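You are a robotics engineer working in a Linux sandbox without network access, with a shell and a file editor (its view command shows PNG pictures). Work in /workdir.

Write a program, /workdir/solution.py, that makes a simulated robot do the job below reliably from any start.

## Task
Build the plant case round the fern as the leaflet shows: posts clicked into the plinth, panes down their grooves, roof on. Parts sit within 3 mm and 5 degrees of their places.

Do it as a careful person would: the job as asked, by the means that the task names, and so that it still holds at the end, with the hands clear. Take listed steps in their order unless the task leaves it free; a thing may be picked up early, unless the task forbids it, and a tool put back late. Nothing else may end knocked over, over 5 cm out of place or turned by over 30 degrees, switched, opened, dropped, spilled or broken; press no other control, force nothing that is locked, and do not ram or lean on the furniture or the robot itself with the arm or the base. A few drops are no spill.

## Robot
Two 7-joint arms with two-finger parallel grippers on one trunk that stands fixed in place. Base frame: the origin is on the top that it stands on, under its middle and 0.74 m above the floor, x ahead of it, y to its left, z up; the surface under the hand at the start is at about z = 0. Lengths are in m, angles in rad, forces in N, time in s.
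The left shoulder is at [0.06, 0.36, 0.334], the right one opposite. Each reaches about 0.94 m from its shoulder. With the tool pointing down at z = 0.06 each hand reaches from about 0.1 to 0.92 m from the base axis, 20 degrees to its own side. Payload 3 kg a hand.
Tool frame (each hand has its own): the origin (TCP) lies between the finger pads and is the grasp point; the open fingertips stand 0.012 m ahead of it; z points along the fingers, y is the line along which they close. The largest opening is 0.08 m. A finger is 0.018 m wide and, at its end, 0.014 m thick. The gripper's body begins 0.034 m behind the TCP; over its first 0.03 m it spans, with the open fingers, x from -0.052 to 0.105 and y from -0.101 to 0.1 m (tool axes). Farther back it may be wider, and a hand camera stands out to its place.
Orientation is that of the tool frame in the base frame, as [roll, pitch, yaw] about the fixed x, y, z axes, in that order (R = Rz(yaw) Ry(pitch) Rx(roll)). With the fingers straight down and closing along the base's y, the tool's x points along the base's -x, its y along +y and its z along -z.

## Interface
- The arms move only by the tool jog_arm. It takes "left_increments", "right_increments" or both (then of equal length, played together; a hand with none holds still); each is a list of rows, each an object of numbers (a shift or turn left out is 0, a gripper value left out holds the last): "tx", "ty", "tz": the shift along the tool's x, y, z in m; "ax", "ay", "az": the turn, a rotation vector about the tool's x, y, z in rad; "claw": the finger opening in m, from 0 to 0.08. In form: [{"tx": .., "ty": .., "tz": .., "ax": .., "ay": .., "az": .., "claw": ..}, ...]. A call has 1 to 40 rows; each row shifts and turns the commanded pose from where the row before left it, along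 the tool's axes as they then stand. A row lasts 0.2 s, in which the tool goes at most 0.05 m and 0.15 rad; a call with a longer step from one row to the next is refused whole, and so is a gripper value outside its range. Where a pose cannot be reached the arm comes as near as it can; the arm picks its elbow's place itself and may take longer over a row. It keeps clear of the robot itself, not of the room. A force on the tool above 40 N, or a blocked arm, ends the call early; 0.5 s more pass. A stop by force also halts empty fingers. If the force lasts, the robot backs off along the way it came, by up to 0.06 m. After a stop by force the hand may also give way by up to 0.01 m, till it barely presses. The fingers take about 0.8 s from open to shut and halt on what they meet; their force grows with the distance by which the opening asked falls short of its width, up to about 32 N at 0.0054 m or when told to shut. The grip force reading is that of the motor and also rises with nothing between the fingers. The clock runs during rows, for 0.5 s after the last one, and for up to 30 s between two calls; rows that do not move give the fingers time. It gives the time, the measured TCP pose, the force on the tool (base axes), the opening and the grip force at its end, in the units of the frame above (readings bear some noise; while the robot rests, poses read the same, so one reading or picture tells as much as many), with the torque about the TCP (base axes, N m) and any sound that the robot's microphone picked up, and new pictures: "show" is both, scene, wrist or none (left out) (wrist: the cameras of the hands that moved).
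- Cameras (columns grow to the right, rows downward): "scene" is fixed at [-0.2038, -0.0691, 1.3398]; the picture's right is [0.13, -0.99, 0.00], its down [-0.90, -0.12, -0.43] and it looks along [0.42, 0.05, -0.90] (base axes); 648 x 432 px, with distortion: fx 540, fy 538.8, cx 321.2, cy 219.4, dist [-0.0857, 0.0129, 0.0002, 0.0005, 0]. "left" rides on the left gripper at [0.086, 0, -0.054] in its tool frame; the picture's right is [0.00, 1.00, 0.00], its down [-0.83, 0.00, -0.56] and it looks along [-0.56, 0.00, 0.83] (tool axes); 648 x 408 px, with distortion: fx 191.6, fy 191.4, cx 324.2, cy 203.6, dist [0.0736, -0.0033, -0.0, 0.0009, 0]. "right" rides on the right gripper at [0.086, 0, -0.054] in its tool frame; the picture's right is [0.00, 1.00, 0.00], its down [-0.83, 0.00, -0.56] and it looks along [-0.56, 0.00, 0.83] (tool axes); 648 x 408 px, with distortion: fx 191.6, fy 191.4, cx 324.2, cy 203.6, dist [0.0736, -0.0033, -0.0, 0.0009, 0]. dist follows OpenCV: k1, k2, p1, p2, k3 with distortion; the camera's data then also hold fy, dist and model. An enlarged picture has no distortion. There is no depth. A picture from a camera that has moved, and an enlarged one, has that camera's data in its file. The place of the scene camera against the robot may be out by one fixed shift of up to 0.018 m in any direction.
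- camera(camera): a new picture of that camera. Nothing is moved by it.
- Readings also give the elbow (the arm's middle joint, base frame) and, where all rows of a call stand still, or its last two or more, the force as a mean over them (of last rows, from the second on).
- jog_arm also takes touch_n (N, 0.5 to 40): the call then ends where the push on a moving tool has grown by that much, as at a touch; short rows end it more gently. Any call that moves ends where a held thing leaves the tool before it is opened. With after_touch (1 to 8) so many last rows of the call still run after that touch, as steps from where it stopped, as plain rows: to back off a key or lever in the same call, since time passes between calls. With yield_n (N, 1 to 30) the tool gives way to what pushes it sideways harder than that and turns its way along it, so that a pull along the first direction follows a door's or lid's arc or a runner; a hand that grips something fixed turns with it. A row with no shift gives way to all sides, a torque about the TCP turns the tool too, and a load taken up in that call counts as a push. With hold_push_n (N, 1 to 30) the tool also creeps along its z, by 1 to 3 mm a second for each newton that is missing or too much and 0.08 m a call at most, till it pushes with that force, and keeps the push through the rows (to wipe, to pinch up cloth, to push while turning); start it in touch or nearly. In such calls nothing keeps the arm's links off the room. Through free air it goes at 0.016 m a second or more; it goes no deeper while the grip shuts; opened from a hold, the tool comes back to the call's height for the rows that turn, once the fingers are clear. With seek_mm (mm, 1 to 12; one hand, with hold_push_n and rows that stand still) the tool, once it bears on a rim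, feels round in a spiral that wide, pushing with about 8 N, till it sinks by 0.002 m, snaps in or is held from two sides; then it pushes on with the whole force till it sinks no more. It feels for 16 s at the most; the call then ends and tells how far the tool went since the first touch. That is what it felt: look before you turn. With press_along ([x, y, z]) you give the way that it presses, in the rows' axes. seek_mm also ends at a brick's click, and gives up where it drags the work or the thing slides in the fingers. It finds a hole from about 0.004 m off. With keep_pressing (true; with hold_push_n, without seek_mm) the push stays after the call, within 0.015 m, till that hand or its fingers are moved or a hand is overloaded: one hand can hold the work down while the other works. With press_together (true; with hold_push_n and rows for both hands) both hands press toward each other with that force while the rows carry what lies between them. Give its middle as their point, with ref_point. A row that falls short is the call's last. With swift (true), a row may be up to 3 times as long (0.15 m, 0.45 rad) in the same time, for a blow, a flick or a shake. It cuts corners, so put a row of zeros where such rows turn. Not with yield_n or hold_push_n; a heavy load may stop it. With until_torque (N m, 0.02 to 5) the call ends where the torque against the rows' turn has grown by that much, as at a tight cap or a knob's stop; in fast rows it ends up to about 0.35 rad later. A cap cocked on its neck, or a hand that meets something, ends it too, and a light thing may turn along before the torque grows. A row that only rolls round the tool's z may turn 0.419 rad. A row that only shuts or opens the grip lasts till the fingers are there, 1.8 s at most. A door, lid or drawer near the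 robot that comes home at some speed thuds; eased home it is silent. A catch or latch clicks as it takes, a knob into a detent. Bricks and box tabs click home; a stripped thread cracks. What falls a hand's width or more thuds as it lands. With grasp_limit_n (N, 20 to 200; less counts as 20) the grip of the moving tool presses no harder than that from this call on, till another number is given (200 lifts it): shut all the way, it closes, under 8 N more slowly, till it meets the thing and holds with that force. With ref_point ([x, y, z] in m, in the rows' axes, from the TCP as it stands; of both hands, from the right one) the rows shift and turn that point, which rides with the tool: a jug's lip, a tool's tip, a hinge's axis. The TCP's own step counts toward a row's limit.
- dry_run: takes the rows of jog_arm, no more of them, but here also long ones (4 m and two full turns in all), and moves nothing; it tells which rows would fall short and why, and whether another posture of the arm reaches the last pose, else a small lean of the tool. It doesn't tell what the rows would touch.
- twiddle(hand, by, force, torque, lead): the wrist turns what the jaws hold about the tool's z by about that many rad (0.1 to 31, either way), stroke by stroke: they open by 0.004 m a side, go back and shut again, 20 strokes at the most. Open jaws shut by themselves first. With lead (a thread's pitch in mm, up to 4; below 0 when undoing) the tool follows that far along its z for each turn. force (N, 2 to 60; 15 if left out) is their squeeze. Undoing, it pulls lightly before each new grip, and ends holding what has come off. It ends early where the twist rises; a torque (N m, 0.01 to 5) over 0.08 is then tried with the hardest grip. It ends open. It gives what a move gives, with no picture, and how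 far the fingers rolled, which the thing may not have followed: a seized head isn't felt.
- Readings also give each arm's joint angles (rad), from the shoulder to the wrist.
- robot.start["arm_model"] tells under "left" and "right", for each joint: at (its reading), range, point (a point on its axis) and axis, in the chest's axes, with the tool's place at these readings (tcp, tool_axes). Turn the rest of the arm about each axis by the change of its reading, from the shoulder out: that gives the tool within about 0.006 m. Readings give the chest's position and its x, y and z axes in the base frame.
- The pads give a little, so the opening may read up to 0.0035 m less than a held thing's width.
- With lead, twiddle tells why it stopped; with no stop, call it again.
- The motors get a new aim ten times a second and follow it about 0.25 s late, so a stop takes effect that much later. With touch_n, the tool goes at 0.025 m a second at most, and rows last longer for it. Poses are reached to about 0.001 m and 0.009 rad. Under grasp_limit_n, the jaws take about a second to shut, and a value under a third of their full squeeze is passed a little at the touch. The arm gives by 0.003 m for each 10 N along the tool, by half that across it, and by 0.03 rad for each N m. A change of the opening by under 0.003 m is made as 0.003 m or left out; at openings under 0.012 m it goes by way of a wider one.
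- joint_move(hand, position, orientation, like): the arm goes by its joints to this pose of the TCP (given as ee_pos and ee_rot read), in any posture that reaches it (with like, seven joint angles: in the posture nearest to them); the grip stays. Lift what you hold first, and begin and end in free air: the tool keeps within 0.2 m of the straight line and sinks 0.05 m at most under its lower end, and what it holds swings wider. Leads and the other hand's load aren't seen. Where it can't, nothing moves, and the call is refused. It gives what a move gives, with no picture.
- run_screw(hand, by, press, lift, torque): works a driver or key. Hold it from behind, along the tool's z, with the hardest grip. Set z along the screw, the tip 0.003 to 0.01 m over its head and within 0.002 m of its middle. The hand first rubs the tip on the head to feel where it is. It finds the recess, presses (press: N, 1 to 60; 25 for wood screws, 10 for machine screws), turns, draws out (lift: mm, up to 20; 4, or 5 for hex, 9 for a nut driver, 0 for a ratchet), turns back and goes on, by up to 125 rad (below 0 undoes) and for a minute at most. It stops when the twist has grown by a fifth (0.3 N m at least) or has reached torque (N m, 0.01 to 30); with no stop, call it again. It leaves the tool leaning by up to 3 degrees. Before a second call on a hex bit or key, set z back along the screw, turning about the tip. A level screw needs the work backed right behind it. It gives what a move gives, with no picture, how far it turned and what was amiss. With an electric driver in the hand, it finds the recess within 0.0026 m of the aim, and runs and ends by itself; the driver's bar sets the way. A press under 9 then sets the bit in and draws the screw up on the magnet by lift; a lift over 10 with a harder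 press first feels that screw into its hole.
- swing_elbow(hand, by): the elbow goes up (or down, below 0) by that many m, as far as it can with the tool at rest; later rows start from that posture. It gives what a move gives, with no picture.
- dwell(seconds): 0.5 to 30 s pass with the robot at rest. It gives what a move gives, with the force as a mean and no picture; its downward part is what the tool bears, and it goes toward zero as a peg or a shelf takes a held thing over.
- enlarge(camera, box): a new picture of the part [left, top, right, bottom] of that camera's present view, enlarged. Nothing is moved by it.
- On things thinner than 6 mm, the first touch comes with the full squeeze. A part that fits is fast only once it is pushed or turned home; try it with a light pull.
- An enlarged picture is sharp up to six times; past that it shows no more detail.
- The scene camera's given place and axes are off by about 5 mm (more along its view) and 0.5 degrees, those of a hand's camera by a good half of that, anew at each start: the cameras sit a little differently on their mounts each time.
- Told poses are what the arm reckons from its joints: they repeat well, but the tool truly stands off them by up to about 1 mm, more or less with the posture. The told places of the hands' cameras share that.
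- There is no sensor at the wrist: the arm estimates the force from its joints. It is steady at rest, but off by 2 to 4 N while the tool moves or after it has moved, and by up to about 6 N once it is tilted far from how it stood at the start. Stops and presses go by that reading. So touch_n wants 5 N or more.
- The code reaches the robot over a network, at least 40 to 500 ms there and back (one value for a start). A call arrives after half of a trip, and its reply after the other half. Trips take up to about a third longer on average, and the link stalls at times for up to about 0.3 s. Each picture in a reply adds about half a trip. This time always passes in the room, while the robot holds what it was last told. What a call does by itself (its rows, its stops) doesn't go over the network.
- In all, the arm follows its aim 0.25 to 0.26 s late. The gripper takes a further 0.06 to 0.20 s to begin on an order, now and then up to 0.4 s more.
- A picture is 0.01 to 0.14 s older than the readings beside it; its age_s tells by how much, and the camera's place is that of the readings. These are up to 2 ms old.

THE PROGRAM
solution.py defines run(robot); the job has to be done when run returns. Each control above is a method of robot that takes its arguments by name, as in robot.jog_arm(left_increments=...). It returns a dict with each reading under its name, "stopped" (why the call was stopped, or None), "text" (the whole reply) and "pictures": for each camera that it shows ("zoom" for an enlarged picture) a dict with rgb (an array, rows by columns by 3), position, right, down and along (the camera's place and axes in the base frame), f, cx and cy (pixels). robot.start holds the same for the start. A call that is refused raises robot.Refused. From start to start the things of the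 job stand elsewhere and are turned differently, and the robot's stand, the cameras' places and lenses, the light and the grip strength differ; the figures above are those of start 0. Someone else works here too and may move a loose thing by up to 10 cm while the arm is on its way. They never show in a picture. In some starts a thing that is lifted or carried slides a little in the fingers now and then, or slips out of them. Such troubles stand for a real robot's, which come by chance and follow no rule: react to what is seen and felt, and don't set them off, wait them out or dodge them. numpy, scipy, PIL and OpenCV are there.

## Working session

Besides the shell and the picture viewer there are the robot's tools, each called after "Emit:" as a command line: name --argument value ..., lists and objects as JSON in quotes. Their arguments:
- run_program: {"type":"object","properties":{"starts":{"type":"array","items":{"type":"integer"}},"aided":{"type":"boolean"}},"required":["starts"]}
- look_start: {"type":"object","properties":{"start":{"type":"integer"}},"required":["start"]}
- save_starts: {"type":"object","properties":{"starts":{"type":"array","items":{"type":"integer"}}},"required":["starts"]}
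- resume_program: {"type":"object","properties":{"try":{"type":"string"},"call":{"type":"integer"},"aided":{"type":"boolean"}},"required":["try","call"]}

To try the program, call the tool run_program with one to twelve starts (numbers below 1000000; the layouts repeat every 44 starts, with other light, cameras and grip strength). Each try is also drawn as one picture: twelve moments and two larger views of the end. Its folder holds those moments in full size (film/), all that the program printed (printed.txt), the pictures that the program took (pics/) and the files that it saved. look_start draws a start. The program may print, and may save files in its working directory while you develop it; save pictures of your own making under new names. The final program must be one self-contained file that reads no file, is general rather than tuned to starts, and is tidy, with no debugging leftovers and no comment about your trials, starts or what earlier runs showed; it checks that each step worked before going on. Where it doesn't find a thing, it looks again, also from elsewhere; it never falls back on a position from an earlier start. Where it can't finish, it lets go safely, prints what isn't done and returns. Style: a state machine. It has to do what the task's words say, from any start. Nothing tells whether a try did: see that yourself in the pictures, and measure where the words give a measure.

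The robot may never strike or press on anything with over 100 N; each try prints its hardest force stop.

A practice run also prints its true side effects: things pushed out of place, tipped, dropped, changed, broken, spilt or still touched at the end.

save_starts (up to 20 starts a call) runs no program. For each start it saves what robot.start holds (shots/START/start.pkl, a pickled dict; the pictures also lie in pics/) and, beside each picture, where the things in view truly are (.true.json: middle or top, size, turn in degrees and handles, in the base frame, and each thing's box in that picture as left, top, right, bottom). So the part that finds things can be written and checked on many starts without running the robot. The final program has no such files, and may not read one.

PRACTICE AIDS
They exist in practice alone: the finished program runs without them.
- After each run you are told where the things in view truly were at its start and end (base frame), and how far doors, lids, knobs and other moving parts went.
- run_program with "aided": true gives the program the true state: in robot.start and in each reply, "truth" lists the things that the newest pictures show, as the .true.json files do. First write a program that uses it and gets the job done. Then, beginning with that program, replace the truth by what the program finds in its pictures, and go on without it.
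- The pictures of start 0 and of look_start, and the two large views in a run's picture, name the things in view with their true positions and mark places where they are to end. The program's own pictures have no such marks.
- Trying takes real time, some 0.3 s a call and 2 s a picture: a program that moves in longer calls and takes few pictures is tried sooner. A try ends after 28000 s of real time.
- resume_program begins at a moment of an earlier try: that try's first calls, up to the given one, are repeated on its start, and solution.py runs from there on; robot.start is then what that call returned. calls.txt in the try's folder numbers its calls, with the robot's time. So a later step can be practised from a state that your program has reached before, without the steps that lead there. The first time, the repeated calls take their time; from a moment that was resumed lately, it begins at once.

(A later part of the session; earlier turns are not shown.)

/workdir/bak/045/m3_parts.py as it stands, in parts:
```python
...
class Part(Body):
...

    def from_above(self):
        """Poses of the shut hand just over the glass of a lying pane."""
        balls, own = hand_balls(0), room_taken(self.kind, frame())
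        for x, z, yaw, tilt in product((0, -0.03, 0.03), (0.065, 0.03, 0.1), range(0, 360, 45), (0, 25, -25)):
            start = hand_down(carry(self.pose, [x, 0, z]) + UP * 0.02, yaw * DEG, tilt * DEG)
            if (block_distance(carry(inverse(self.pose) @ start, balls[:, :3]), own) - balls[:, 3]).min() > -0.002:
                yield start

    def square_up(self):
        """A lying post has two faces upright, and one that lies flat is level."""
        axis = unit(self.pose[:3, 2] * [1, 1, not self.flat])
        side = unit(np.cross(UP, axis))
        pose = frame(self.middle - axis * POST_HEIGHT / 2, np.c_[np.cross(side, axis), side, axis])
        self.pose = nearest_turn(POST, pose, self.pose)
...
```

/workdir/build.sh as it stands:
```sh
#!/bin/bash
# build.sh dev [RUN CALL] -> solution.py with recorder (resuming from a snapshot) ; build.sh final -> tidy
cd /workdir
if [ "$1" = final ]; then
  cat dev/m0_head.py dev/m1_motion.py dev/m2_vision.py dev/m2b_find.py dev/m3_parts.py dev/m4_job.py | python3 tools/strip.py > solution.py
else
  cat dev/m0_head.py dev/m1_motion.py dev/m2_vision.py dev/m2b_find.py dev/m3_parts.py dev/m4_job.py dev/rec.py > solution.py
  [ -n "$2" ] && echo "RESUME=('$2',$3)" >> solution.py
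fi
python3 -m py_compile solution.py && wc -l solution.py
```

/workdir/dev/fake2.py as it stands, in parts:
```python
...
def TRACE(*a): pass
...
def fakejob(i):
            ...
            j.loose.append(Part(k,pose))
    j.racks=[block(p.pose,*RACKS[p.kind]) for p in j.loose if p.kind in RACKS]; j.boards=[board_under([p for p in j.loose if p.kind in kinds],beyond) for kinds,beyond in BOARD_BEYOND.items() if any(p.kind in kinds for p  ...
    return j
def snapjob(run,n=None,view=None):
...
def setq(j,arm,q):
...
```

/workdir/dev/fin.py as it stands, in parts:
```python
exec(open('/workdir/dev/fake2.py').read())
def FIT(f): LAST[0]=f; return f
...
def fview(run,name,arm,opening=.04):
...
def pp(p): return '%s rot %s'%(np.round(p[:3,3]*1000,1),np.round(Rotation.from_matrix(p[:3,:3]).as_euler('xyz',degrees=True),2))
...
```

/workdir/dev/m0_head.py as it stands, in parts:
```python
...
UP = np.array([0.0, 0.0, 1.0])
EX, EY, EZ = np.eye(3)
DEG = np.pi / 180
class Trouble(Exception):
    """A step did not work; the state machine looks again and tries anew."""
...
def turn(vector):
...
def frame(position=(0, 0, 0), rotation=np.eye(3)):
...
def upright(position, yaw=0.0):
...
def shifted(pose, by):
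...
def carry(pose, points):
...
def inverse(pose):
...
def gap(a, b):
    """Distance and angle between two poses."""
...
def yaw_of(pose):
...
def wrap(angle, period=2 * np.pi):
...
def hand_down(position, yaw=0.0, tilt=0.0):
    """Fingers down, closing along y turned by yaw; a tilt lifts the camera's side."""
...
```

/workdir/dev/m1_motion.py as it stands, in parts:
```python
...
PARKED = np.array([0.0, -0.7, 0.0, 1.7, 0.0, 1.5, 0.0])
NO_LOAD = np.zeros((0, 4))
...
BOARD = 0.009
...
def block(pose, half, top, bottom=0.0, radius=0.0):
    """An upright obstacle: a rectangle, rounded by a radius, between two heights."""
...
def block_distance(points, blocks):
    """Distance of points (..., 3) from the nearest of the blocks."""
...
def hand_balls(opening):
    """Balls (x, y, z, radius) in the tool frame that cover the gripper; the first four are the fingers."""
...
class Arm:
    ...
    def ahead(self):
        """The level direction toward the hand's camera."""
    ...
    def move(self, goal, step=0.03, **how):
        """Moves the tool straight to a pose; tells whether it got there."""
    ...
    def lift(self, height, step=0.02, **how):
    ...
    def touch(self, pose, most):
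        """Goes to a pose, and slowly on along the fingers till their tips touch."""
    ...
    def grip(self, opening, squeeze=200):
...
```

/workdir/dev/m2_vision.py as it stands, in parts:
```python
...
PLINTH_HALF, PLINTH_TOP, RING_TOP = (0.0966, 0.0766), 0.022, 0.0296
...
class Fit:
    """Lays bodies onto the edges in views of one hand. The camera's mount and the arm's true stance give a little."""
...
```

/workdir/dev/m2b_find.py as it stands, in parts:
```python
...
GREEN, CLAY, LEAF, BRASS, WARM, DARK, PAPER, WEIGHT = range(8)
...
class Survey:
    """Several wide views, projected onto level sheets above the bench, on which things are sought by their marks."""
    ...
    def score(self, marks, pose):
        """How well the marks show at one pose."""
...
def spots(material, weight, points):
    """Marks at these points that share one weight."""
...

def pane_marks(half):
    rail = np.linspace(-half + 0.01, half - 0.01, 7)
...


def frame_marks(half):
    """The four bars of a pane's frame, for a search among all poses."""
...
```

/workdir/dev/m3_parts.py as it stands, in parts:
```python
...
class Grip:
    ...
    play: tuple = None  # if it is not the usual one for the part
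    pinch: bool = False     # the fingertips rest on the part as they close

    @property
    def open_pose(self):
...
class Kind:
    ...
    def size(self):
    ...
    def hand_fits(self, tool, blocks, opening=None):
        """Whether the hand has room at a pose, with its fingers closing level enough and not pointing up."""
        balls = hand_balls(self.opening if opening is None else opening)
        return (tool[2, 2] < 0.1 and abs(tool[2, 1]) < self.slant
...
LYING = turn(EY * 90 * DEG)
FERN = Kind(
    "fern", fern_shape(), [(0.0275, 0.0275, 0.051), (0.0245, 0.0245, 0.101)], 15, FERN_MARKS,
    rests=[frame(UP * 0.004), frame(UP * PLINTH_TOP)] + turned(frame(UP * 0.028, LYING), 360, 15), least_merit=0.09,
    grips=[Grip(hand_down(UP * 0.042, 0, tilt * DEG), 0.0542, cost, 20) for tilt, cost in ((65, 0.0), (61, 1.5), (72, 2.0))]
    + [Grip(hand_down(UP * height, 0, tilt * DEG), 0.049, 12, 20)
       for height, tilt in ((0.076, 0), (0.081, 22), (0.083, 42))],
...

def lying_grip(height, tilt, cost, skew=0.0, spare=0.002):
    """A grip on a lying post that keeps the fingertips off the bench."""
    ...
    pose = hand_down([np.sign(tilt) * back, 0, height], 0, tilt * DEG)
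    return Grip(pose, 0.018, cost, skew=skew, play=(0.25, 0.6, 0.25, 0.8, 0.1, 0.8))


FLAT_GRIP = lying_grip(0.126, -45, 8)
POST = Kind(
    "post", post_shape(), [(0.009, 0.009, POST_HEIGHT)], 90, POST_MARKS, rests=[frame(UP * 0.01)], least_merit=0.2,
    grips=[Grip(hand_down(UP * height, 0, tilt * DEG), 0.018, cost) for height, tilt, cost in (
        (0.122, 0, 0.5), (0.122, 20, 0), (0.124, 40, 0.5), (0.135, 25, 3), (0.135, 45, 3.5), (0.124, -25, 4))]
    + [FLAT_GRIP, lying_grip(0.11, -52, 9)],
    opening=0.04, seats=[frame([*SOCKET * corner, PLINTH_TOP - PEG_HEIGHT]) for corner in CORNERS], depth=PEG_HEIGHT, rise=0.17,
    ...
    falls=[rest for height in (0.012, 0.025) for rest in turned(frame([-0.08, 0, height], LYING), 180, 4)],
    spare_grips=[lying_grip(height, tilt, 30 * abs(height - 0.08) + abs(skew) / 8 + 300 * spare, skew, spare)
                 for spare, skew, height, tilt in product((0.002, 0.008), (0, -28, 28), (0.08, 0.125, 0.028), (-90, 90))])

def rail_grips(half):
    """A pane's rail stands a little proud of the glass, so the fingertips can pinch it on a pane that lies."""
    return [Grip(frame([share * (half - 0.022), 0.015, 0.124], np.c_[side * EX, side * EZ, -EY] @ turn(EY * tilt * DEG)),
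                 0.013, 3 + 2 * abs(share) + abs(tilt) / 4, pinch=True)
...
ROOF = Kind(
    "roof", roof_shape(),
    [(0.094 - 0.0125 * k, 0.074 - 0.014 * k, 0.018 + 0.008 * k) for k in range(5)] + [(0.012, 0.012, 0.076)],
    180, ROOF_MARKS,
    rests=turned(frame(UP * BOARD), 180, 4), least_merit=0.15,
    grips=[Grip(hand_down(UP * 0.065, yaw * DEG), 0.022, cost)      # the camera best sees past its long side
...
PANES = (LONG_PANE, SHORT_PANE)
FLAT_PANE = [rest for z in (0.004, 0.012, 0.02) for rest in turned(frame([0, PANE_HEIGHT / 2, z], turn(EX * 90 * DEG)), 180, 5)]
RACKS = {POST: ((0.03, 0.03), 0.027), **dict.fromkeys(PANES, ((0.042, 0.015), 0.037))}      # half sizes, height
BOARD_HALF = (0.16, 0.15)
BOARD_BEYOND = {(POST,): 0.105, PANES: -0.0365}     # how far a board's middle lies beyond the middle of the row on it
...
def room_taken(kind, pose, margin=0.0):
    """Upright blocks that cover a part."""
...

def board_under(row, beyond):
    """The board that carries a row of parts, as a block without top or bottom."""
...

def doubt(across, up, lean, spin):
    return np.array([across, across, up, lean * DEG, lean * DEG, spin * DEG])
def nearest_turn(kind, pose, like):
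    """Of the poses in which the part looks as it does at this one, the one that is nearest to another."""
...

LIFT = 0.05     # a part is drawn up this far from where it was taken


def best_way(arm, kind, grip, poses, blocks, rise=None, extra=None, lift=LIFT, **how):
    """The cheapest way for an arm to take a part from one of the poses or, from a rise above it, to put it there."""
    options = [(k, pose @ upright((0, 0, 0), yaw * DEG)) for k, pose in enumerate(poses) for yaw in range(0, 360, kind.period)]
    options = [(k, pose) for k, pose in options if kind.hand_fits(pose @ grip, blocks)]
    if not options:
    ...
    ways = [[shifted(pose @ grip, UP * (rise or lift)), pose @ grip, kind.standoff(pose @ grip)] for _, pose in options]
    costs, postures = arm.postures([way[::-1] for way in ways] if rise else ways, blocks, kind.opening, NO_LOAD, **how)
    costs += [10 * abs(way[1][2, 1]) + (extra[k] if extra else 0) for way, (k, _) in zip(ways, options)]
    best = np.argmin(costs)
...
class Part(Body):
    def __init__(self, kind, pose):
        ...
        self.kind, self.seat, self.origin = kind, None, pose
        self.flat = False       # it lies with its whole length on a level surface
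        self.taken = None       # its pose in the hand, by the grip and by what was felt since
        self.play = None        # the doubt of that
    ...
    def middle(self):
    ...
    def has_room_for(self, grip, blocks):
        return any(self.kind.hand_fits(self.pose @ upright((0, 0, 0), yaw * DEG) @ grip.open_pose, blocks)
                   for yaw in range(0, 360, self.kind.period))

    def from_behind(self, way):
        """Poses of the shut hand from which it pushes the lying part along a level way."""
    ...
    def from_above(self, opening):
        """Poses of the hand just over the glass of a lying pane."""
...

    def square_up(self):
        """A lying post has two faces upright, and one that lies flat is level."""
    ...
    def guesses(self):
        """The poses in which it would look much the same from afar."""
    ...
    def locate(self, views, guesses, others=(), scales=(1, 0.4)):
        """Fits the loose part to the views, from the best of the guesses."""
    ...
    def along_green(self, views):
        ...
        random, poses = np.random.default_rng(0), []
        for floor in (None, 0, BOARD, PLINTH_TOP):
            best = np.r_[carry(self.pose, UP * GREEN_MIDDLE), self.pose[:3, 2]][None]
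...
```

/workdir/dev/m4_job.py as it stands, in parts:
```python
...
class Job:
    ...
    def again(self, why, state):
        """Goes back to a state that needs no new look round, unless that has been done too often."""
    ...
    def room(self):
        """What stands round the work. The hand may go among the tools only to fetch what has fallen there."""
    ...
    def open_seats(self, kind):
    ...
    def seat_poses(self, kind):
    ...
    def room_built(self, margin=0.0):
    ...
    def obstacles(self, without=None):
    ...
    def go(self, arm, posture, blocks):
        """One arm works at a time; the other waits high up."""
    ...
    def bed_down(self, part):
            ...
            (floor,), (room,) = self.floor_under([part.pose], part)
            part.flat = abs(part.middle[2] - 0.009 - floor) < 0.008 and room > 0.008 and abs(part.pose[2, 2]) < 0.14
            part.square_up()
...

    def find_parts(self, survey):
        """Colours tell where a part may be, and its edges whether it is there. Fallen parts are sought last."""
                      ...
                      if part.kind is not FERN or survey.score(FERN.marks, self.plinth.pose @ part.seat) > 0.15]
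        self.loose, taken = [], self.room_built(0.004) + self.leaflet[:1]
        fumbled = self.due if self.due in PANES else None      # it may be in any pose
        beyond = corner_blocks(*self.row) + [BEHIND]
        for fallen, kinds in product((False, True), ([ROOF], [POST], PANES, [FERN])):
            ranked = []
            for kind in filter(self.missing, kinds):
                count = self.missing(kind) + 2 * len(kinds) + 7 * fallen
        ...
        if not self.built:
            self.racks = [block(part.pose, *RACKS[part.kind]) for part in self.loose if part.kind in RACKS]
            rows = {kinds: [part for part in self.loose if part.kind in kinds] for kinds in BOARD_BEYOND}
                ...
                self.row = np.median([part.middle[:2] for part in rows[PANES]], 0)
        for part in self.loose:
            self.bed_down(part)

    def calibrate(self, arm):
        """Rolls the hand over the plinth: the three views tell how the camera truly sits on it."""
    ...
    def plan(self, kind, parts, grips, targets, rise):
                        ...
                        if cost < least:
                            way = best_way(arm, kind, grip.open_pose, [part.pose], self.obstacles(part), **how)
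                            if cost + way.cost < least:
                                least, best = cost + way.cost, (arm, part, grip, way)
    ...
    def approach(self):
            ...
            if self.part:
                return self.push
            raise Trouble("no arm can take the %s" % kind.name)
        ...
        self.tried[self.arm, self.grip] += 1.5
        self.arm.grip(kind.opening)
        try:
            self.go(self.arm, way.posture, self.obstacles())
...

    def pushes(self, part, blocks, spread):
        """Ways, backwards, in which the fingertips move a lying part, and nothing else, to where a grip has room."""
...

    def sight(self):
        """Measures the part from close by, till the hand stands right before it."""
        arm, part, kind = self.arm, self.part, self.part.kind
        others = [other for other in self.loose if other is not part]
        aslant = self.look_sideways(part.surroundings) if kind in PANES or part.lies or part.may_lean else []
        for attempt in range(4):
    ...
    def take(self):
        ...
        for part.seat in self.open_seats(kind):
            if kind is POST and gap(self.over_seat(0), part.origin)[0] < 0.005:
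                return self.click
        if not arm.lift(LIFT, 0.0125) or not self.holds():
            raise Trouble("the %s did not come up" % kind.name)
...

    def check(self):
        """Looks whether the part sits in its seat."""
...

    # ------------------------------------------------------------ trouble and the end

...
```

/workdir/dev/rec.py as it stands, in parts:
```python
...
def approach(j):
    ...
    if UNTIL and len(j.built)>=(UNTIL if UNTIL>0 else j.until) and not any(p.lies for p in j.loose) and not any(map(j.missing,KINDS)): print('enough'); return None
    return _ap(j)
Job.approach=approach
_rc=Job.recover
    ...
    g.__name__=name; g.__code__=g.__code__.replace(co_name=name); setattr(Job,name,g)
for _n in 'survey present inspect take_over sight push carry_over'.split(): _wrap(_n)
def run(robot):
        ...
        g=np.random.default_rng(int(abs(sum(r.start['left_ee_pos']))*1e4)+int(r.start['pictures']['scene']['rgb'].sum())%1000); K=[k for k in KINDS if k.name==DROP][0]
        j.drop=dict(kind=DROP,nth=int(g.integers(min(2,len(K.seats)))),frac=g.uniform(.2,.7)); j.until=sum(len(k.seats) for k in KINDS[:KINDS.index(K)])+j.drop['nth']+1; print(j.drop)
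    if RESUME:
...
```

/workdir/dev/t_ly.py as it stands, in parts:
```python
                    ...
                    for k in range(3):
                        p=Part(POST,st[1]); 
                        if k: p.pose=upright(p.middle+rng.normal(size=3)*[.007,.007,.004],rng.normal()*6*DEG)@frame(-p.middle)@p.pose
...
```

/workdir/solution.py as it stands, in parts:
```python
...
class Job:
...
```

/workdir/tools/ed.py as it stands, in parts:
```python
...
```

```bash
cd /workdir && python3 - <<'E'
exec(open('tools/ed.py').read())
rep(P,"for floor in (None, 0, BOARD, PLINTH_TOP):","for floor in (None, *self.floors):")
rep(P,"""        self.flat = False       # it lies with its whole length on a level surface
""","""        self.floors = (0, BOARD)        # the heights of what may be under it
        self.flat = False       # it lies with its whole length on a level surface
""")
rep(J,"""            part.flat = abs(""","""            part.floors = (floor,) if floor >= 0 else (0, BOARD)
            part.flat = abs(""")
rep('dev/t_ly.py','p=Part(POST,st[1]); ','p=Part(POST,st[1]); p.floors=(0,BOARD) if T[0]["tilt"]!=90 else (BOARD,) if c[2]>.014 else (0,)')

# ---- racks
rep(P,"RACKS = {POST: ((0.03, 0.03), 0.027), **dict.fromkeys(PANES, ((0.042, 0.015), 0.037))}      # half sizes, height",
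      "RACKS = {(POST,): ((0.02, 0.035), 0.027), PANES: ((0.015, 0.042), 0.037)}      # round each part: half sizes, height")
sub(P,'def board_under(','def doubt(','''def row_frame(row):
    """Level axes in the middle of a row of parts, along and across it, with x more or less ahead."""
    middles = np.array([part.middle for part in row])
    along = np.linalg.svd(middles - middles.mean(0))[2][0]
    return upright(middles.mean(0), wrap(np.arctan2(along[1], along[0]), 90 * DEG))


''')
sub(J,"            self.racks = [block(part.pose","        for part in self.loose:\n            self.bed_down(part)","            self.note_boards()\n")
rep(J,'''    def calibrate(self, arm):''','''    def note_boards(self):
        """The rows of posts and of panes tell where their racks and boards are. A board is a block without top or bottom."""
        self.racks, self.boards = [], []
        for kinds, beyond in BOARD_BEYOND.items():
            row = [part for part in self.loose if part.kind in kinds and not part.lies]
            if len(row) > 2:
                axes = row_frame(row)
                self.racks += [block(upright(part.middle, yaw_of(axes)), *RACKS[kinds]) for part in row]
                self.boards.append(block(axes @ frame(EX * beyond), BOARD_HALF, 1, -1))
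                if kinds is PANES:
                    self.row = np.median([part.middle[:2] for part in row], 0)

    def calibrate(self, arm):''')
s=open('dev/fake2.py').read(); i=s.index("    j.racks=[block(p.pose"); k=s.index("    return j",i); open('dev/fake2.py','w').write(s[:i]+"    r=j.row; j.note_boards(); j.row=r\n"+s[k:])

# ---- narrow grips
rep(P,"""    pinch: bool = False     # the fingertips rest on the part as they close
""","""    pinch: bool = False     # the fingertips rest on the part as they close
    opening: float = None   # of the fingers on their way to it, if it is not the usual one
""")
rep(P,"def lying_grip(height, tilt, cost, skew=0.0, spare=0.002):","def lying_grip(height, tilt, cost, skew=0.0, spare=0.002, opening=None):")
rep(P,"play=(0.25, 0.6, 0.25, 0.8, 0.1, 0.8))\n\n\nFLAT","play=(0.25, 0.6, 0.25, 0.8, 0.1, 0.8), opening=opening)\n\n\nFLAT")
sub(P,"    spare_grips=[lying_grip(height, tilt, 30","\n\ndef rail_grips","""    spare_grips=[lying_grip(height, tilt, 30 * abs(height - 0.08) + 300 * spare + cost, skew, spare, opening)
                 for spare, (skew, opening, cost), height, tilt in product(
                     (0.002, 0.008), ((0, None, 0), (0, 0.026, 3), (-28, None, 3.5), (28, None, 3.5)),
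                     (0.08, 0.125, 0.028), (-90, 90))])
""")
rep(P,"def best_way(arm, kind, grip, poses, blocks, rise=None, extra=None, lift=LIFT, **how):","def best_way(arm, kind, grip, poses, blocks, rise=None, extra=None, lift=LIFT, opening=None, **how):")
rep(P,"if kind.hand_fits(pose @ grip, blocks)]","if kind.hand_fits(pose @ grip, blocks, opening)]")
rep(P,"""    costs, postures = arm.postures([way[::-1] for way in ways] if rise else ways, blocks, kind.opening, NO_LOAD, **how)
""","""    costs, postures = arm.postures([way[::-1] for way in ways] if rise else ways, blocks, opening or kind.opening, NO_LOAD, **how)
""")
rep(P,"@ grip.open_pose, blocks)\n","@ grip.open_pose, blocks, grip.opening)\n")
rep(P,"balls = hand_balls(self.opening if opening is None else opening)","balls = hand_balls(opening or self.opening)")
rep(J,"way = best_way(arm, kind, grip.open_pose, [part.pose], self.obstacles(part), **how)","way = best_way(arm, kind, grip.open_pose, [part.pose], self.obstacles(part),\n                                           opening=grip.opening, **how)")
rep(J,"        self.arm.grip(kind.opening)\n        try:","        self.arm.grip(self.grip.opening or kind.opening)\n        try:")

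# ---- drag for posts
sub(P,"    def from_behind(self","    def square_up(self",'''    def from_above(self):
        """Poses of the hand with both fingertips just over the lying part."""
        balls, own = hand_balls(SPREAD), room_taken(self.kind, frame())
        heading = np.arctan2(*self.pose[1::-1, 2])
        for x, z, yaw, tilt in product((0, -0.3, 0.3) if self.kind in PANES else [0], (0.53, 0.33, 0.68), range(0, 360, 45),
                                       (0, 25, -25)):
            spot = carry(self.pose, self.kind.size * [x, 0, z]) + UP * (0.02 + self.kind.size[1])
            start = hand_down(spot, heading + yaw * DEG, tilt * DEG)
            gaps = block_distance(carry(inverse(self.pose) @ start, balls[:, :3]), own) - balls[:, 3]
            if gaps.min() > -0.002 and gaps[:2].max() < 0.011:
                yield start

''')
rep(P,"LIFT = 0.05     # a part is drawn up this far from where it was taken\n","LIFT = 0.05     # a part is drawn up this far from where it was taken\nSPREAD = 0.056  # of the fingers that drag a part; standing apart, they can turn it too\n")
sub(J,"    def pushes(self","    def sight(self",'''    def drags(self, part, blocks):
        """Ways, backwards, in which the fingertips move a lying part, and nothing else, to where a grip has room."""
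        kind, balls = part.kind, carry(part.pose, part.kind.balls)
        least = [min(block_distance(balls, [one]).min(), 0.012) - 0.005 for one in blocks]
        starts = [start for start in part.from_above() if kind.hand_fits(start, blocks, SPREAD)]
        for heading, length, twist in product(range(0, 360, 15), (0.02, 0.035, 0.06, 0.1, 0.14), (0, -15, 15, -45, 45, -90, 90)):
            way = length * turn(UP * heading * DEG) @ EX
            changes = [upright(part.middle + share * way, share * twist * DEG) @ frame(-part.middle)
                       for share in np.linspace(0, 1, 9)]
            swept, moved = np.array([carry(change, balls) for change in changes]), Part(kind, changes[-1] @ part.pose)
            if (all(block_distance(swept, [one]).min() > room for one, room in zip(blocks, least))
                    and any(moved.has_room_for(grip, blocks) for grip in kind.spare_grips[:6])):
                for start in starts:
                    end = changes[-1] @ start
                    if kind.hand_fits(end, blocks, SPREAD):
                        yield [shifted(end, UP * 0.07), end, start, shifted(start, UP * 0.07)]

    def drag(self):
        """Presses on a lying part with the fingertips, and draws it out of a place in which it cannot be gripped."""
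        part, blocks = self.part, self.obstacles(self.part)
        ways = list(self.drags(part, blocks + self.columns + [board[:6] + [0, BOARD] for board in self.boards]))
        ways = [ways[k] for k in self.random.permutation(len(ways))[:160]]
        choices = [(arm, *arm.postures(ways, blocks, SPREAD, room=-0.001)) for arm in self.arms if ways]
        if not any(np.isfinite(costs).any() for _, costs, _ in choices):
            raise Trouble("no arm can take the %s" % part.kind.name)
        efforts = np.array([np.dot(gap(way[1], way[2]), [8, 1]) for way in ways])
        arm, costs, postures = min(choices, key=lambda choice: (choice[1] + efforts).min())
        best = np.argmin(costs + efforts)
        _, end, start, _ = ways[best]
        self.arm = arm
        arm.grip(SPREAD)
        self.go(arm, postures[best], self.obstacles())
        TRACE('drag', part, start, end)
        arm.touch(start, 0.02)
        arm.move(end @ inverse(start) @ arm.aim, 0.005, hold_push_n=6, touch_n=12)
        arm.aim = arm.pose
        arm.lift(0.02)
        self.part = None
        raise Trouble("the %s lay badly for a grip" % part.kind.name)

''')
rep(J,"return self.push","return self.drag")
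rep(R,"sight push carry_over","sight drag carry_over")
E
grep -n "hand_fits(.*, 0)" dev/m*.py; python3 dev/t_ly.py | cut -c1-110
cat > dev/t_mc.py <<'E'
exec(open('/workdir/dev/fake2.py').read())
def FIT(f): return f
rng=np.random.default_rng(int(sys.argv[1])); T0=time.time(); stat=Counter()
while time.time()-T0<float(sys.argv[2]):
    L=int(rng.integers(44)); j=fakejob(L)
    posts=[p for p in j.loose if p.kind is POST]
    if len(posts)<4 or len(j.boards)<2: continue
    for a in j.arms: setq(j,a,PARKED)
    nb=int(rng.integers(4)); rng.shuffle(posts); j.loose=[p for p in j.loose if p.kind not in(FERN,POST)]
    for k,s in [(FERN,FERN.seats[0])]+[(POST,POST.seats[i]) for i in rng.permutation(4)[:nb]]: b=Part(k,j.plinth.pose@s); b.seat=s; j.built.append(b)
    # the standing ones go in first: only the lying one is left
    for s in j.open_seats(POST)[1:]: b=Part(POST,j.plinth.pose@s); b.seat=s; j.built.append(b)
    for _ in range(2000):
        m=posts[0].middle+(j.plinth.pose[:3,3]-posts[0].middle)*rng.uniform(0,1)+rng.normal(size=3)*.05; m[2]=0
        pose=upright(m,rng.uniform(0,6.28))@frame([-.075,0,.009],LYING); p=Part(POST,pose)
        fl,_=j.floor_under([pose],None)
        if not fl[0]>=0:
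            e=block_distance(carry(pose,POST.balls),j.boards)
            if e.min()>.009: fl[0]=0
            elif block_distance(p.middle,j.boards)<0: fl[0]=BOARD
            else: continue
        p=Part(POST,shifted(pose,UP*fl[0])); d=block_distance(carry(p.pose,POST.balls),j.obstacles()+j.columns).min()
        if .008<d<(.014 if rng.random()<.7 else .1): break
    else: continue
    j.loose.append(p); j.bed_down(p); t=time.time(); out=[]
    for step in range(3):
        pl=j.plan_taking(POST,[p])
        if pl: out.append('seat' if j.seating else 'narrow' if pl[2].opening else 'skew' if pl[2].skew else 'spare'); break
        B=j.obstacles(p); ways=list(j.drags(p,B+j.columns+[b[:6]+[0,BOARD] for b in j.boards])); n=len(ways); ways=[ways[k] for k in rng.permutation(n)[:160]]
        c=np.min([a.postures(ways,B,SPREAD,room=-.001)[0] for a in j.arms],0) if ways else np.array([np.inf])
        if not np.isfinite(c).any(): out.append('NONE(%d)'%n); break
        w=ways[np.argmin(c+[np.dot(gap(w[1],w[2]),[8,1]) for w in ways])]; out.append('drag%.0f/%.0f'%(gap(w[1],w[2])[0]*1000,gap(w[1],w[2])[1]/DEG)); p.pose=w[1]@inverse(w[2])@p.pose; j.bed_down(p)
    print(L,m[:2],'ax',pose[:2,2],'d %.3f'%d,out,'%.0fs'%(time.time()-t),flush=True)
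E
export OMP_NUM_THREADS=1 OPENBLAS_NUM_THREADS=1; (python3 dev/t_mc.py 1 150 > /tmp/a.txt 2>&1 & python3 dev/t_mc.py 2 150 > /tmp/b.txt 2>&1; wait); cat /tmp/a.txt /tmp/b.txt | grep -v "\['spare'\]\|\['seat'\]"; cat /tmp/a.txt /tmp/b.txt | wc -l
```

```text
dev/m3_parts.py:246:        return any(self.kind.hand_fits(self.pose @ upright((0, 0, 0), yaw * DEG) @ grip.open_pose, blocks, grip.opening)
025_start0   122     0.3  0.5 -0.5 s0.53 a8     0.3  0.5 -0.5 s0.53 a8     0.3  0.5 -0.5 s0.53 a8   tilt   90
025_start2   285     0.3  0.2  0.5 s0.51 a90     0.2  0.2  0.5 s0.51 a90     0.3  0.2  0.5 s0.51 a90   tilt   
028_start27   96    -2.2  0.1  3.7 s0.45 a-105    -1.4  0.1  2.5 s0.43 a-105    -2.3  0.1  3.7 s0.45 a-105   t
029_start19   131    -0.0 -0.1  0.1 s0.54 a0    -0.0 -0.1  0.1 s0.54 a0    -0.0 -0.1  0.1 s0.54 a0   tilt   90
029_start19   149     0.2  1.2  0.8 s0.62 a45     0.2  1.3  0.8 s0.62 a45     0.3  1.3  0.6 s0.62 a45   tilt  
029_start19   182    -0.7 -0.3  0.9 s0.60 a46    -0.7 -0.3  1.0 s0.60 a46    -0.7 -0.3  1.0 s0.60 a46   tilt  
029_start21   93     0.7 -1.4 -1.1 s0.34 a-112    -1.6  1.4 -1.1 s0.45 a68     0.6 -1.4 -1.1 s0.34 a-112   til
029_start21   113    -0.5 -0.5  0.4 s0.66 a-46    -0.5 -0.5  0.4 s0.66 a-46    -0.5 -0.5  0.4 s0.66 a-46   til
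029_start23   126    -1.5  0.6 -0.8 s0.59 a85    -3.5  0.9 -3.4 s0.59 a85    -1.5  0.6 -0.8 s0.59 a85   tilt  
029_start23   148     2.8 -1.1  0.5 s0.60 a-45     2.8 -1.1  0.5 s0.60 a-45     2.8 -1.1  0.5 s0.60 a-45   til
029_start23   183     0.2 -1.6 -0.2 s0.64 a-43     0.2 -1.6 -0.2 s0.63 a-43     0.2 -1.6 -0.2 s0.64 a-43   til
029_start25   100    -0.4 -0.9 -0.3 s0.49 a65    -0.4 -0.8 -0.7 s0.50 a65    -0.4 -1.0 -0.3 s0.49 a65   tilt  
029_start25   102    -0.1 -1.1  0.1 s0.45 a65    -0.1 -1.1  0.1 s0.45 a65    -0.1 -1.1  0.1 s0.45 a65   tilt  
029_start25   121     0.3 -1.2  0.3 s0.62 a-45     0.3 -1.2  0.3 s0.62 a-45     0.3 -1.2  0.3 s0.62 a-45   til
029_start29   148    -0.6 -1.4  2.3 s0.44 a-22    -1.4 -1.3  1.7 s0.46 a-22    -1.0 -1.3  0.3 s0.48 a-22   til
029_start29   150    -0.7 -1.3 -0.1 s0.53 a-22     1.0 -1.2 -2.5 s0.52 a-22    -0.7 -1.3 -0.3 s0.53 a-22   til
029_start29   181     0.2  1.7 -0.0 s0.53 a-0     0.2  1.8 -0.0 s0.54 a-0     0.2  1.8 -0.0 s0.54 a-0   tilt  
032_start30   144     0.8 -0.2  0.5 s0.51 a61     0.8 -0.2  0.5 s0.51 a61     0.8 -0.2  0.5 s0.51 a61   tilt  
032_start30   163    -0.7 -0.7 -0.8 s0.52 a-90    -0.7 -0.7 -0.8 s0.52 a-90    -0.7 -0.7 -0.7 s0.52 a-90   til
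13 [0.314 0.165] ax [0.043 0.999] d 0.010 ['drag60/0', 'narrow'] 13s
31 [0.287 0.245] ax [ 0.171 -0.985] d 0.016 ['skew'] 9s
14 [0.21  0.211] ax [-0.628  0.778] d 0.009 ['skew'] 4s
5 [0.214 0.181] ax [-0.044  0.999] d 0.012 ['skew'] 2s
5 [0.298 0.085] ax [ 0.988 -0.154] d 0.010 ['drag35/0', 'seat'] 4s
1 [0.278 0.014] ax [0.645 0.764] d 0.012 ['skew'] 1s
5 [0.29  0.184] ax [0.208 0.978] d 0.014 ['narrow'] 3s
15 [0.309 0.046] ax [-0.961  0.278] d 0.013 ['drag100/0', 'spare'] 5s
7 [0.281 0.154] ax [-0.078 -0.997] d 0.015 ['drag20/0', 'spare'] 11s
29 [0.307 0.161] ax [0.71  0.704] d 0.008 ['skew'] 2s
30 [0.245 0.032] ax [-0.992  0.125] d 0.009 ['skew'] 2s
28 [0.321 0.152] ax [-0.975  0.222] d 0.009 ['skew'] 2s
14 [0.325 0.217] ax [ 0.375 -0.927] d 0.031 ['narrow'] 6s
29 [0.331 0.181] ax [0.994 0.111] d 0.008 ['drag20/0', 'spare'] 15s
15 [0.287 0.124] ax [-0.445 -0.895] d 0.009 ['skew'] 3s
37 [0.405 0.116] ax [-0.996 -0.084] d 0.009 ['drag100/0', 'spare'] 10s
28 [0.297 0.213] ax [-0.048 -0.999] d 0.011 ['skew'] 5s
31 [0.271 0.072] ax [0.547 0.837] d 0.008 ['skew'] 3s
21 [0.213 0.266] ax [-0.134  0.991] d 0.012 ['drag35/0', 'skew'] 7s
42 [0.294 0.212] ax [0.147 0.989] d 0.014 ['narrow'] 8s
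30 [0.233 0.018] ax [0.928 0.374] d 0.026 ['drag35/0', 'spare'] 8s
33 [ 0.434 -0.106] ax [0.726 0.687] d 0.009 ['skew'] 1s
19 [0.413 0.009] ax [ 1.    -0.028] d 0.009 ['drag20/0', 'spare'] 13s
18 [0.279 0.144] ax [0.845 0.535] d 0.009 ['narrow'] 4s
80
```

```bash
cd /workdir && python3 - <<'E'
exec(open('tools/ed.py').read())
sub(J,'    def check(self):','    # ------------------------------------------------------------ trouble and the end','''    def sits_well(self, part, aslant):
        """Measures the part against its seat in new pictures."""
        arm, kind = self.arm, part.kind
        part.pose = nearest_turn(kind, self.plinth.pose @ part.seat, part.pose)
        both = np.vstack([self.case_corners(), carry(part.pose, kind.corners)])
        views = self.look_sideways(both) if aslant else []
        views += [self.look(arm, both), self.look(arm, carry(part.pose, kind.corners))]
        if kind is FERN and not self.fast:
            part.locate(views, part.guesses())
        for scale in (1, 0.4):
            case = self.case(0.002 * scale)
            part.doubt = scale * doubt(0.001, 0.002, 1 if kind in (FERN, ROOF) else 0.4, 0 if kind is FERN else 0.7)
            FIT(Fit(views, [case, part]).run())
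            self.plinth.pose = case.pose
        seat = nearest_turn(kind, case.pose @ part.seat, part.pose)
        distance, angle = gap(part.pose, seat)
        TRACE('check', case, part, inverse(seat) @ part.pose)
        home = self.fast if kind is POST else distance < 0.003 and angle < (2.5 if kind is ROOF else 4) * DEG
        return home and part.support > 0.3

    def check(self):
        """Looks whether the part sits in its seat: from where the hand is and, in doubt, from the side as well."""
        part, self.part = self.part, None
        if part.kind is not FERN and self.sits_well(part, aslant=False) or self.sits_well(part, aslant=True):
            self.built.append(part)
            self.tried.clear()
            self.troubles = 0
            return self.approach
        if part.support < 0.3:
            raise Trouble("the %s is not to be seen in its seat" % part.kind.name)
        self.loose.append(part)
        return self.again("the %s does not sit well" % part.kind.name, self.approach)

''')
rep(J,'''        self.loose, taken = [], self.room_built(0.004) + self.leaflet[:1]
        fumbled = self.due if self.due in PANES else None      # it may be in any pose
''','''        fumbled = self.due if self.due in PANES else None      # it may be in any pose
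        self.loose = list(self.in_grooves(survey, fumbled)) if fumbled else []
        taken = self.room_built(0.004) + self.leaflet[:1]
        taken += [one for part in self.loose for one in room_taken(part.kind, part.pose, 0.004)]
''')
rep(J,'''    def find_parts(self, survey):''','''    def in_grooves(self, survey, kind):
        """The panes that stand between two posts, at any height, without having passed their check."""
        marks = rail_marks(kind.size[0])
        for seat in self.seat_poses(kind):
            pose = max((shifted(seat, UP * z) for z in np.arange(0, 0.11, 0.005)), key=lambda pose: survey.score(marks, pose))
            TRACE('grooves', pose, survey.score(marks, pose))
            if survey.score(marks, pose) > 0.45:
                yield Part(kind, pose)

    def find_parts(self, survey):''')
sub(F,'def pane_marks(half):','def frame_marks(','''def rail_marks(half):
    rail = np.linspace(-half + 0.01, half - 0.01, 7)
    return np.vstack([spots(GREEN, 1, [(x, 0, 0.127) for x in rail]),
                      spots(GREEN, -0.7, [(x, y, 0.131) for x in rail[1::2] for y in (-0.013, 0.013)])])


def pane_marks(half):
    return np.vstack([
        rail_marks(half),
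        spots(GREEN, 1, [(side * (half - 0.005), 0, z) for side in (-1, 1) for z in (0.04, 0.07, 0.1)]),
        spots(GREEN, -0.7, [(side * (half + 0.008), 0, z) for side in (-1, 1) for z in (0.1, 0.127)]),
        spots(GREEN, -0.3, [(side * (half - 0.01) / 3, 0, 0.07) for side in (-1, 0, 1)])])


''')
rep(J,'''        others = [other for other in self.loose if other is not part]
''','''        others = [other for other in self.loose if other is not part] + [self.case(0)] * (kind in PANES)
''')
rep(J,'''            if kind is POST and gap(self.over_seat(0), part.origin)[0] < 0.005:
                return self.click
''','''            distance, angle = gap(self.over_seat(np.clip(self.height(), 0, kind.depth)), part.origin)
            if kind in (POST, *PANES) and distance < 0.005 and angle < 10 * DEG:
                return self.click if kind is POST else self.lower
''')
E
cat >> dev/t_4069.py <<'E'
def TRACE(*a): print(' #',*[pp(x) if isinstance(x,np.ndarray) else (x.kind.name,pp(x.pose),x.support) if isinstance(x,Part) else x for x in a])
j.plinth.pose=P0; j.arm=j.arms[0]
S=Survey([fview(run,n,L) for n in (308,310,312,315)]+[fview(run,n,R) for n in (319,321,323,325)]); j.find_parts(S); print([(p.kind.name,p.middle) for p in j.loose])
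part=j.loose[0]; views=[fview(run,n,R,.024) for n in (301,303)]
for others in ([],[j.case(0)]):
  for P in (part.pose, P0@kind.seats[0]@frame([0,-.002,0],turn(UP*2.7*DEG))):
    p=Part(kind,P); p.locate(views,p.guesses(),others); print(pp(inverse(P0@kind.seats[0])@p.pose),p.support)
E
python3 dev/t_4069.py | tail -32; ls runs/*/log.txt | wc -l; grep -l "survey camera" runs/04[3-7]*/log.txt | wc -l
```

```text
calib right [383.6  16.3  -0.2] rot [  0.01   0.03 -35.82] 0.6994911092594684 [ 1.9 -0.4 -3.7] rot [0.15 0.13 0.03]
calib left [382.4  17.1   0. ] rot [ -0.07   0.05 -35.81] 0.6144385967433025 [ 1.4 -1.9  3.4] rot [-0.01  0.12  0.06]
(292, 293) [-0.1 -1.9  0.4] rot [0.21 0.03 2.62] 0.40178882632056934 30.7773096267275 [382.4  17.2   1. ] rot [  0.02  -0.07 -36.  ] 0.433520431186878
(292, 293) [-0.2 -1.9  0.4] rot [0.2  0.02 2.74] 0.4094476622624195 30.44397629339417 [382.4  17.2   1.1] rot [  0.02  -0.06 -35.98] 0.4342624196710238
(303,) [ 0.3 -1.1 -0.3] rot [-0.47 -0.04 -0.5 ] 0.565663927557027 18.129951116375548 [383.7  15.8   0.2] rot [ -0.08  -0.11 -36.02] 0.6184507554526673
(303,) [ 0.2 -1.2 -0.3] rot [-0.56 -0.04 -0.51] 0.5735392582058018 17.46252767040376 [383.8  15.8   0.2] rot [ -0.08  -0.12 -36.03] 0.6171338478970801
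(301, 303) [ 0.1  1.  -0.3] rot [ 0.51 -0.16 -0.22] 0.4999310230017424 35.598284562137124 [383.8  15.8   0.2] rot [ -0.09  -0.13 -36.04] 0.5525035642782363
(301, 303) [ 0.   1.1 -0.2] rot [ 0.54 -0.17 -0.22] 0.4931331777888369 36.26495122880378 [383.9  15.7   0.3] rot [ -0.09  -0.14 -36.05] 0.5530699098119971
 # grooves [447.3 -29.7  22. ] rot [ 0.05  0.07 54.19] 0.7914005602240897
 # grooves [317.6  63.9  42.1] rot [ 0.05  0.07 54.19] 0.06735760971055088
 # found 0.7877123863868464 ('roof', '[407.9 266.6   8.5] rot [ 0.06  0.03 81.03]', np.float64(0.511350875490965))
 # found 0.7152008056640625 ('short pane', '[ 380.3 -276.2    9.1] rot [-0.88 -0.05 90.25]', np.float64(0.5171373793254948))
 # found 0.4213632022633272 ('short pane', '[333.  149.1   8.4] rot [ -0.32   0.11 107.46]', np.float64(0.16912930298392104))
[('short pane', array([ 0.447, -0.03 ,  0.087])), ('roof', array([0.408, 0.267, 0.046])), ('short pane', array([ 0.379, -0.276,  0.075]))]
[ 0.7 -1.2 -0.3] rot [ 0.18 -0.46 -0.49] 0.41377274484736526
[ 0.7 -1.2 -0.3] rot [ 0.17 -0.45 -0.49] 0.41392857010703427
[ 1.7 -0.8 -2.8] rot [ 0.12 -0.14 -0.5 ] 0.48460930512247674
[ 1.  -0.5 -0.6] rot [ 0.35 -0.42 -0.54] 0.5181120551876323
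143
28
```

```bash
cd /workdir && python3 - <<'E'
exec(open('tools/ed.py').read())
rep(J,"and distance < 0.005 and angle < 10 * DEG:","and distance < 0.008 and angle < 10 * DEG:")
E
cat > dev/t_gr.py <<'E'
exec(open('/workdir/dev/vt2.py').read())
import re
for f in sorted(glob.glob('/workdir/runs/04[3-7]*/log.txt'))[int(sys.argv[1])::2]:
    run=f.split('/')[-2]; ns=[int(x) for x in re.findall(r'^(\d+) survey camera',open(f).read(),re.M)]; groups=[]
    for n in ns:
        if groups and n-groups[-1][-1]<8: groups[-1].append(n)
        else: groups.append([n])
    out=[]
    for g in [g for g in groups if g[0]>40][:2]:
        V=[lv(run,n) for n in g]; st=V[-1].state
        if sum(k=='post' for k,_ in st['built'])<4: continue
        S=Survey(V)
        for K in PANES:
            for s in K.seats:
                b=any(k==K.name and np.allclose(s,t) for k,t in st['built']); m=rail_marks(K.size[0])
                sc=[S.score(m,shifted(st['plinth']@s,UP*z)) for z in np.arange(0,.11,.005)]; out.append('%s%.2f@%d'%('*' if b else '',max(sc),np.argmax(sc)))
        out.append('|')
    print(run,*out,flush=True)
E
export OMP_NUM_THREADS=1 OPENBLAS_NUM_THREADS=1; (python3 dev/t_gr.py 0 > /tmp/a.txt 2>&1 & python3 dev/t_gr.py 1 > /tmp/b.txt 2>&1; wait); cat /tmp/a.txt /tmp/b.txt
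```

```text
043_start3009
043_start3016
043_start3018
043_start3020
044_start3009
044_start3016
044_start3019
045_start3022
045_start3024 *0.95@0 *0.94@0 0.05@15 *0.89@0 |
045_start3026 *0.94@0 0.17@17 0.02@5 0.03@0 | *0.96@0 0.21@17 0.39@21 0.05@20 |
045_start3028
045_start3030 *0.86@0 *0.94@0 0.05@4 *0.84@0 | *0.78@0 *0.91@0 0.02@20 *0.85@0 |
045_start3032 *0.88@0 *0.94@0 0.07@3 *0.82@0 |
046_start3025 0.04@9 *0.75@0 0.03@4 0.04@14 |
043_start3013
043_start3017
043_start3019
043_start3021
044_start3013
044_start3018
044_start3020
045_start3023 *0.94@0 *0.89@0 *0.89@0 0.15@0 | *0.94@0 *0.91@0 *0.90@0 0.06@4 |
045_start3025 0.03@0 *0.80@0 0.02@1 0.02@3 |
045_start3027 *0.59@0 *0.95@0 0.02@0 *0.91@0 | *0.81@0 *0.95@0 0.01@0 *0.72@0 |
045_start3029 *0.94@0 *0.94@0 0.07@15 0.04@1 |
045_start3031 0.05@3 *0.98@0 0.02@17 0.03@21 |
045_start3033 0.03@3 0.03@9 0.05@20 0.02@0 |
047_start3026 *0.93@0 0.07@10 0.02@5 0.04@4 | *0.92@0 0.09@18 0.28@20 0.07@3 |
```

```bash
cd /workdir && python3 - <<'E'
exec(open('tools/ed.py').read())
rep(J,"np.arange(0, 0.11, 0.005)), key","np.arange(0, 0.1, 0.005)), key")
rep(J,"survey.score(marks, pose) > 0.45:","survey.score(marks, pose) > 0.5:")
rep(R,"    return _ap(j)\n","""    ly=[p for p in j.loose if p.kind is POST and p.lies]
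    if FORCE and ly and not j.__dict__.get('forced') and _hash(j.robot)%3:
        j.forced=True; j.part=ly[0]; print('forced drag'); return j.drag
    return _ap(j)
FORCE=None; REJECT=None
_dr=Job.drags
def drags(j,part,blocks):
    ways=list(_dr(j,part,blocks))
    if j.__dict__.get('forced') is True:
        j.forced=1; g=np.random.default_rng(_hash(j.robot)); L,T=g.choice([.03,.055,.09]),g.choice([0,10,40])
        ways=[w for w in ways if gap(w[1],w[2])[0]>L and gap(w[1],w[2])[1]/DEG>=T] or ways
    return ways
Job.drags=drags
_sit=Job.sits_well
def sits_well(j,part,aslant):
    ok=_sit(j,part,aslant)
    if REJECT and part.kind in PANES and j.__dict__.setdefault('rejected',0)<2:
        j.rejected+=1; part.support=.1; print('test rejects',ok); return False
    return ok
Job.sits_well=sits_well
""")
rep(R,"frac=g.uniform(.2,.7))","frac=g.uniform(.05,.5))")
E
mkdir -p bak/049 && cp dev/m*.py bak/049/ && ./build.sh dev && echo "DROP='post'; UNTIL=-1; FORCE=1" >> solution.py
```

```text
2415 solution.py
```

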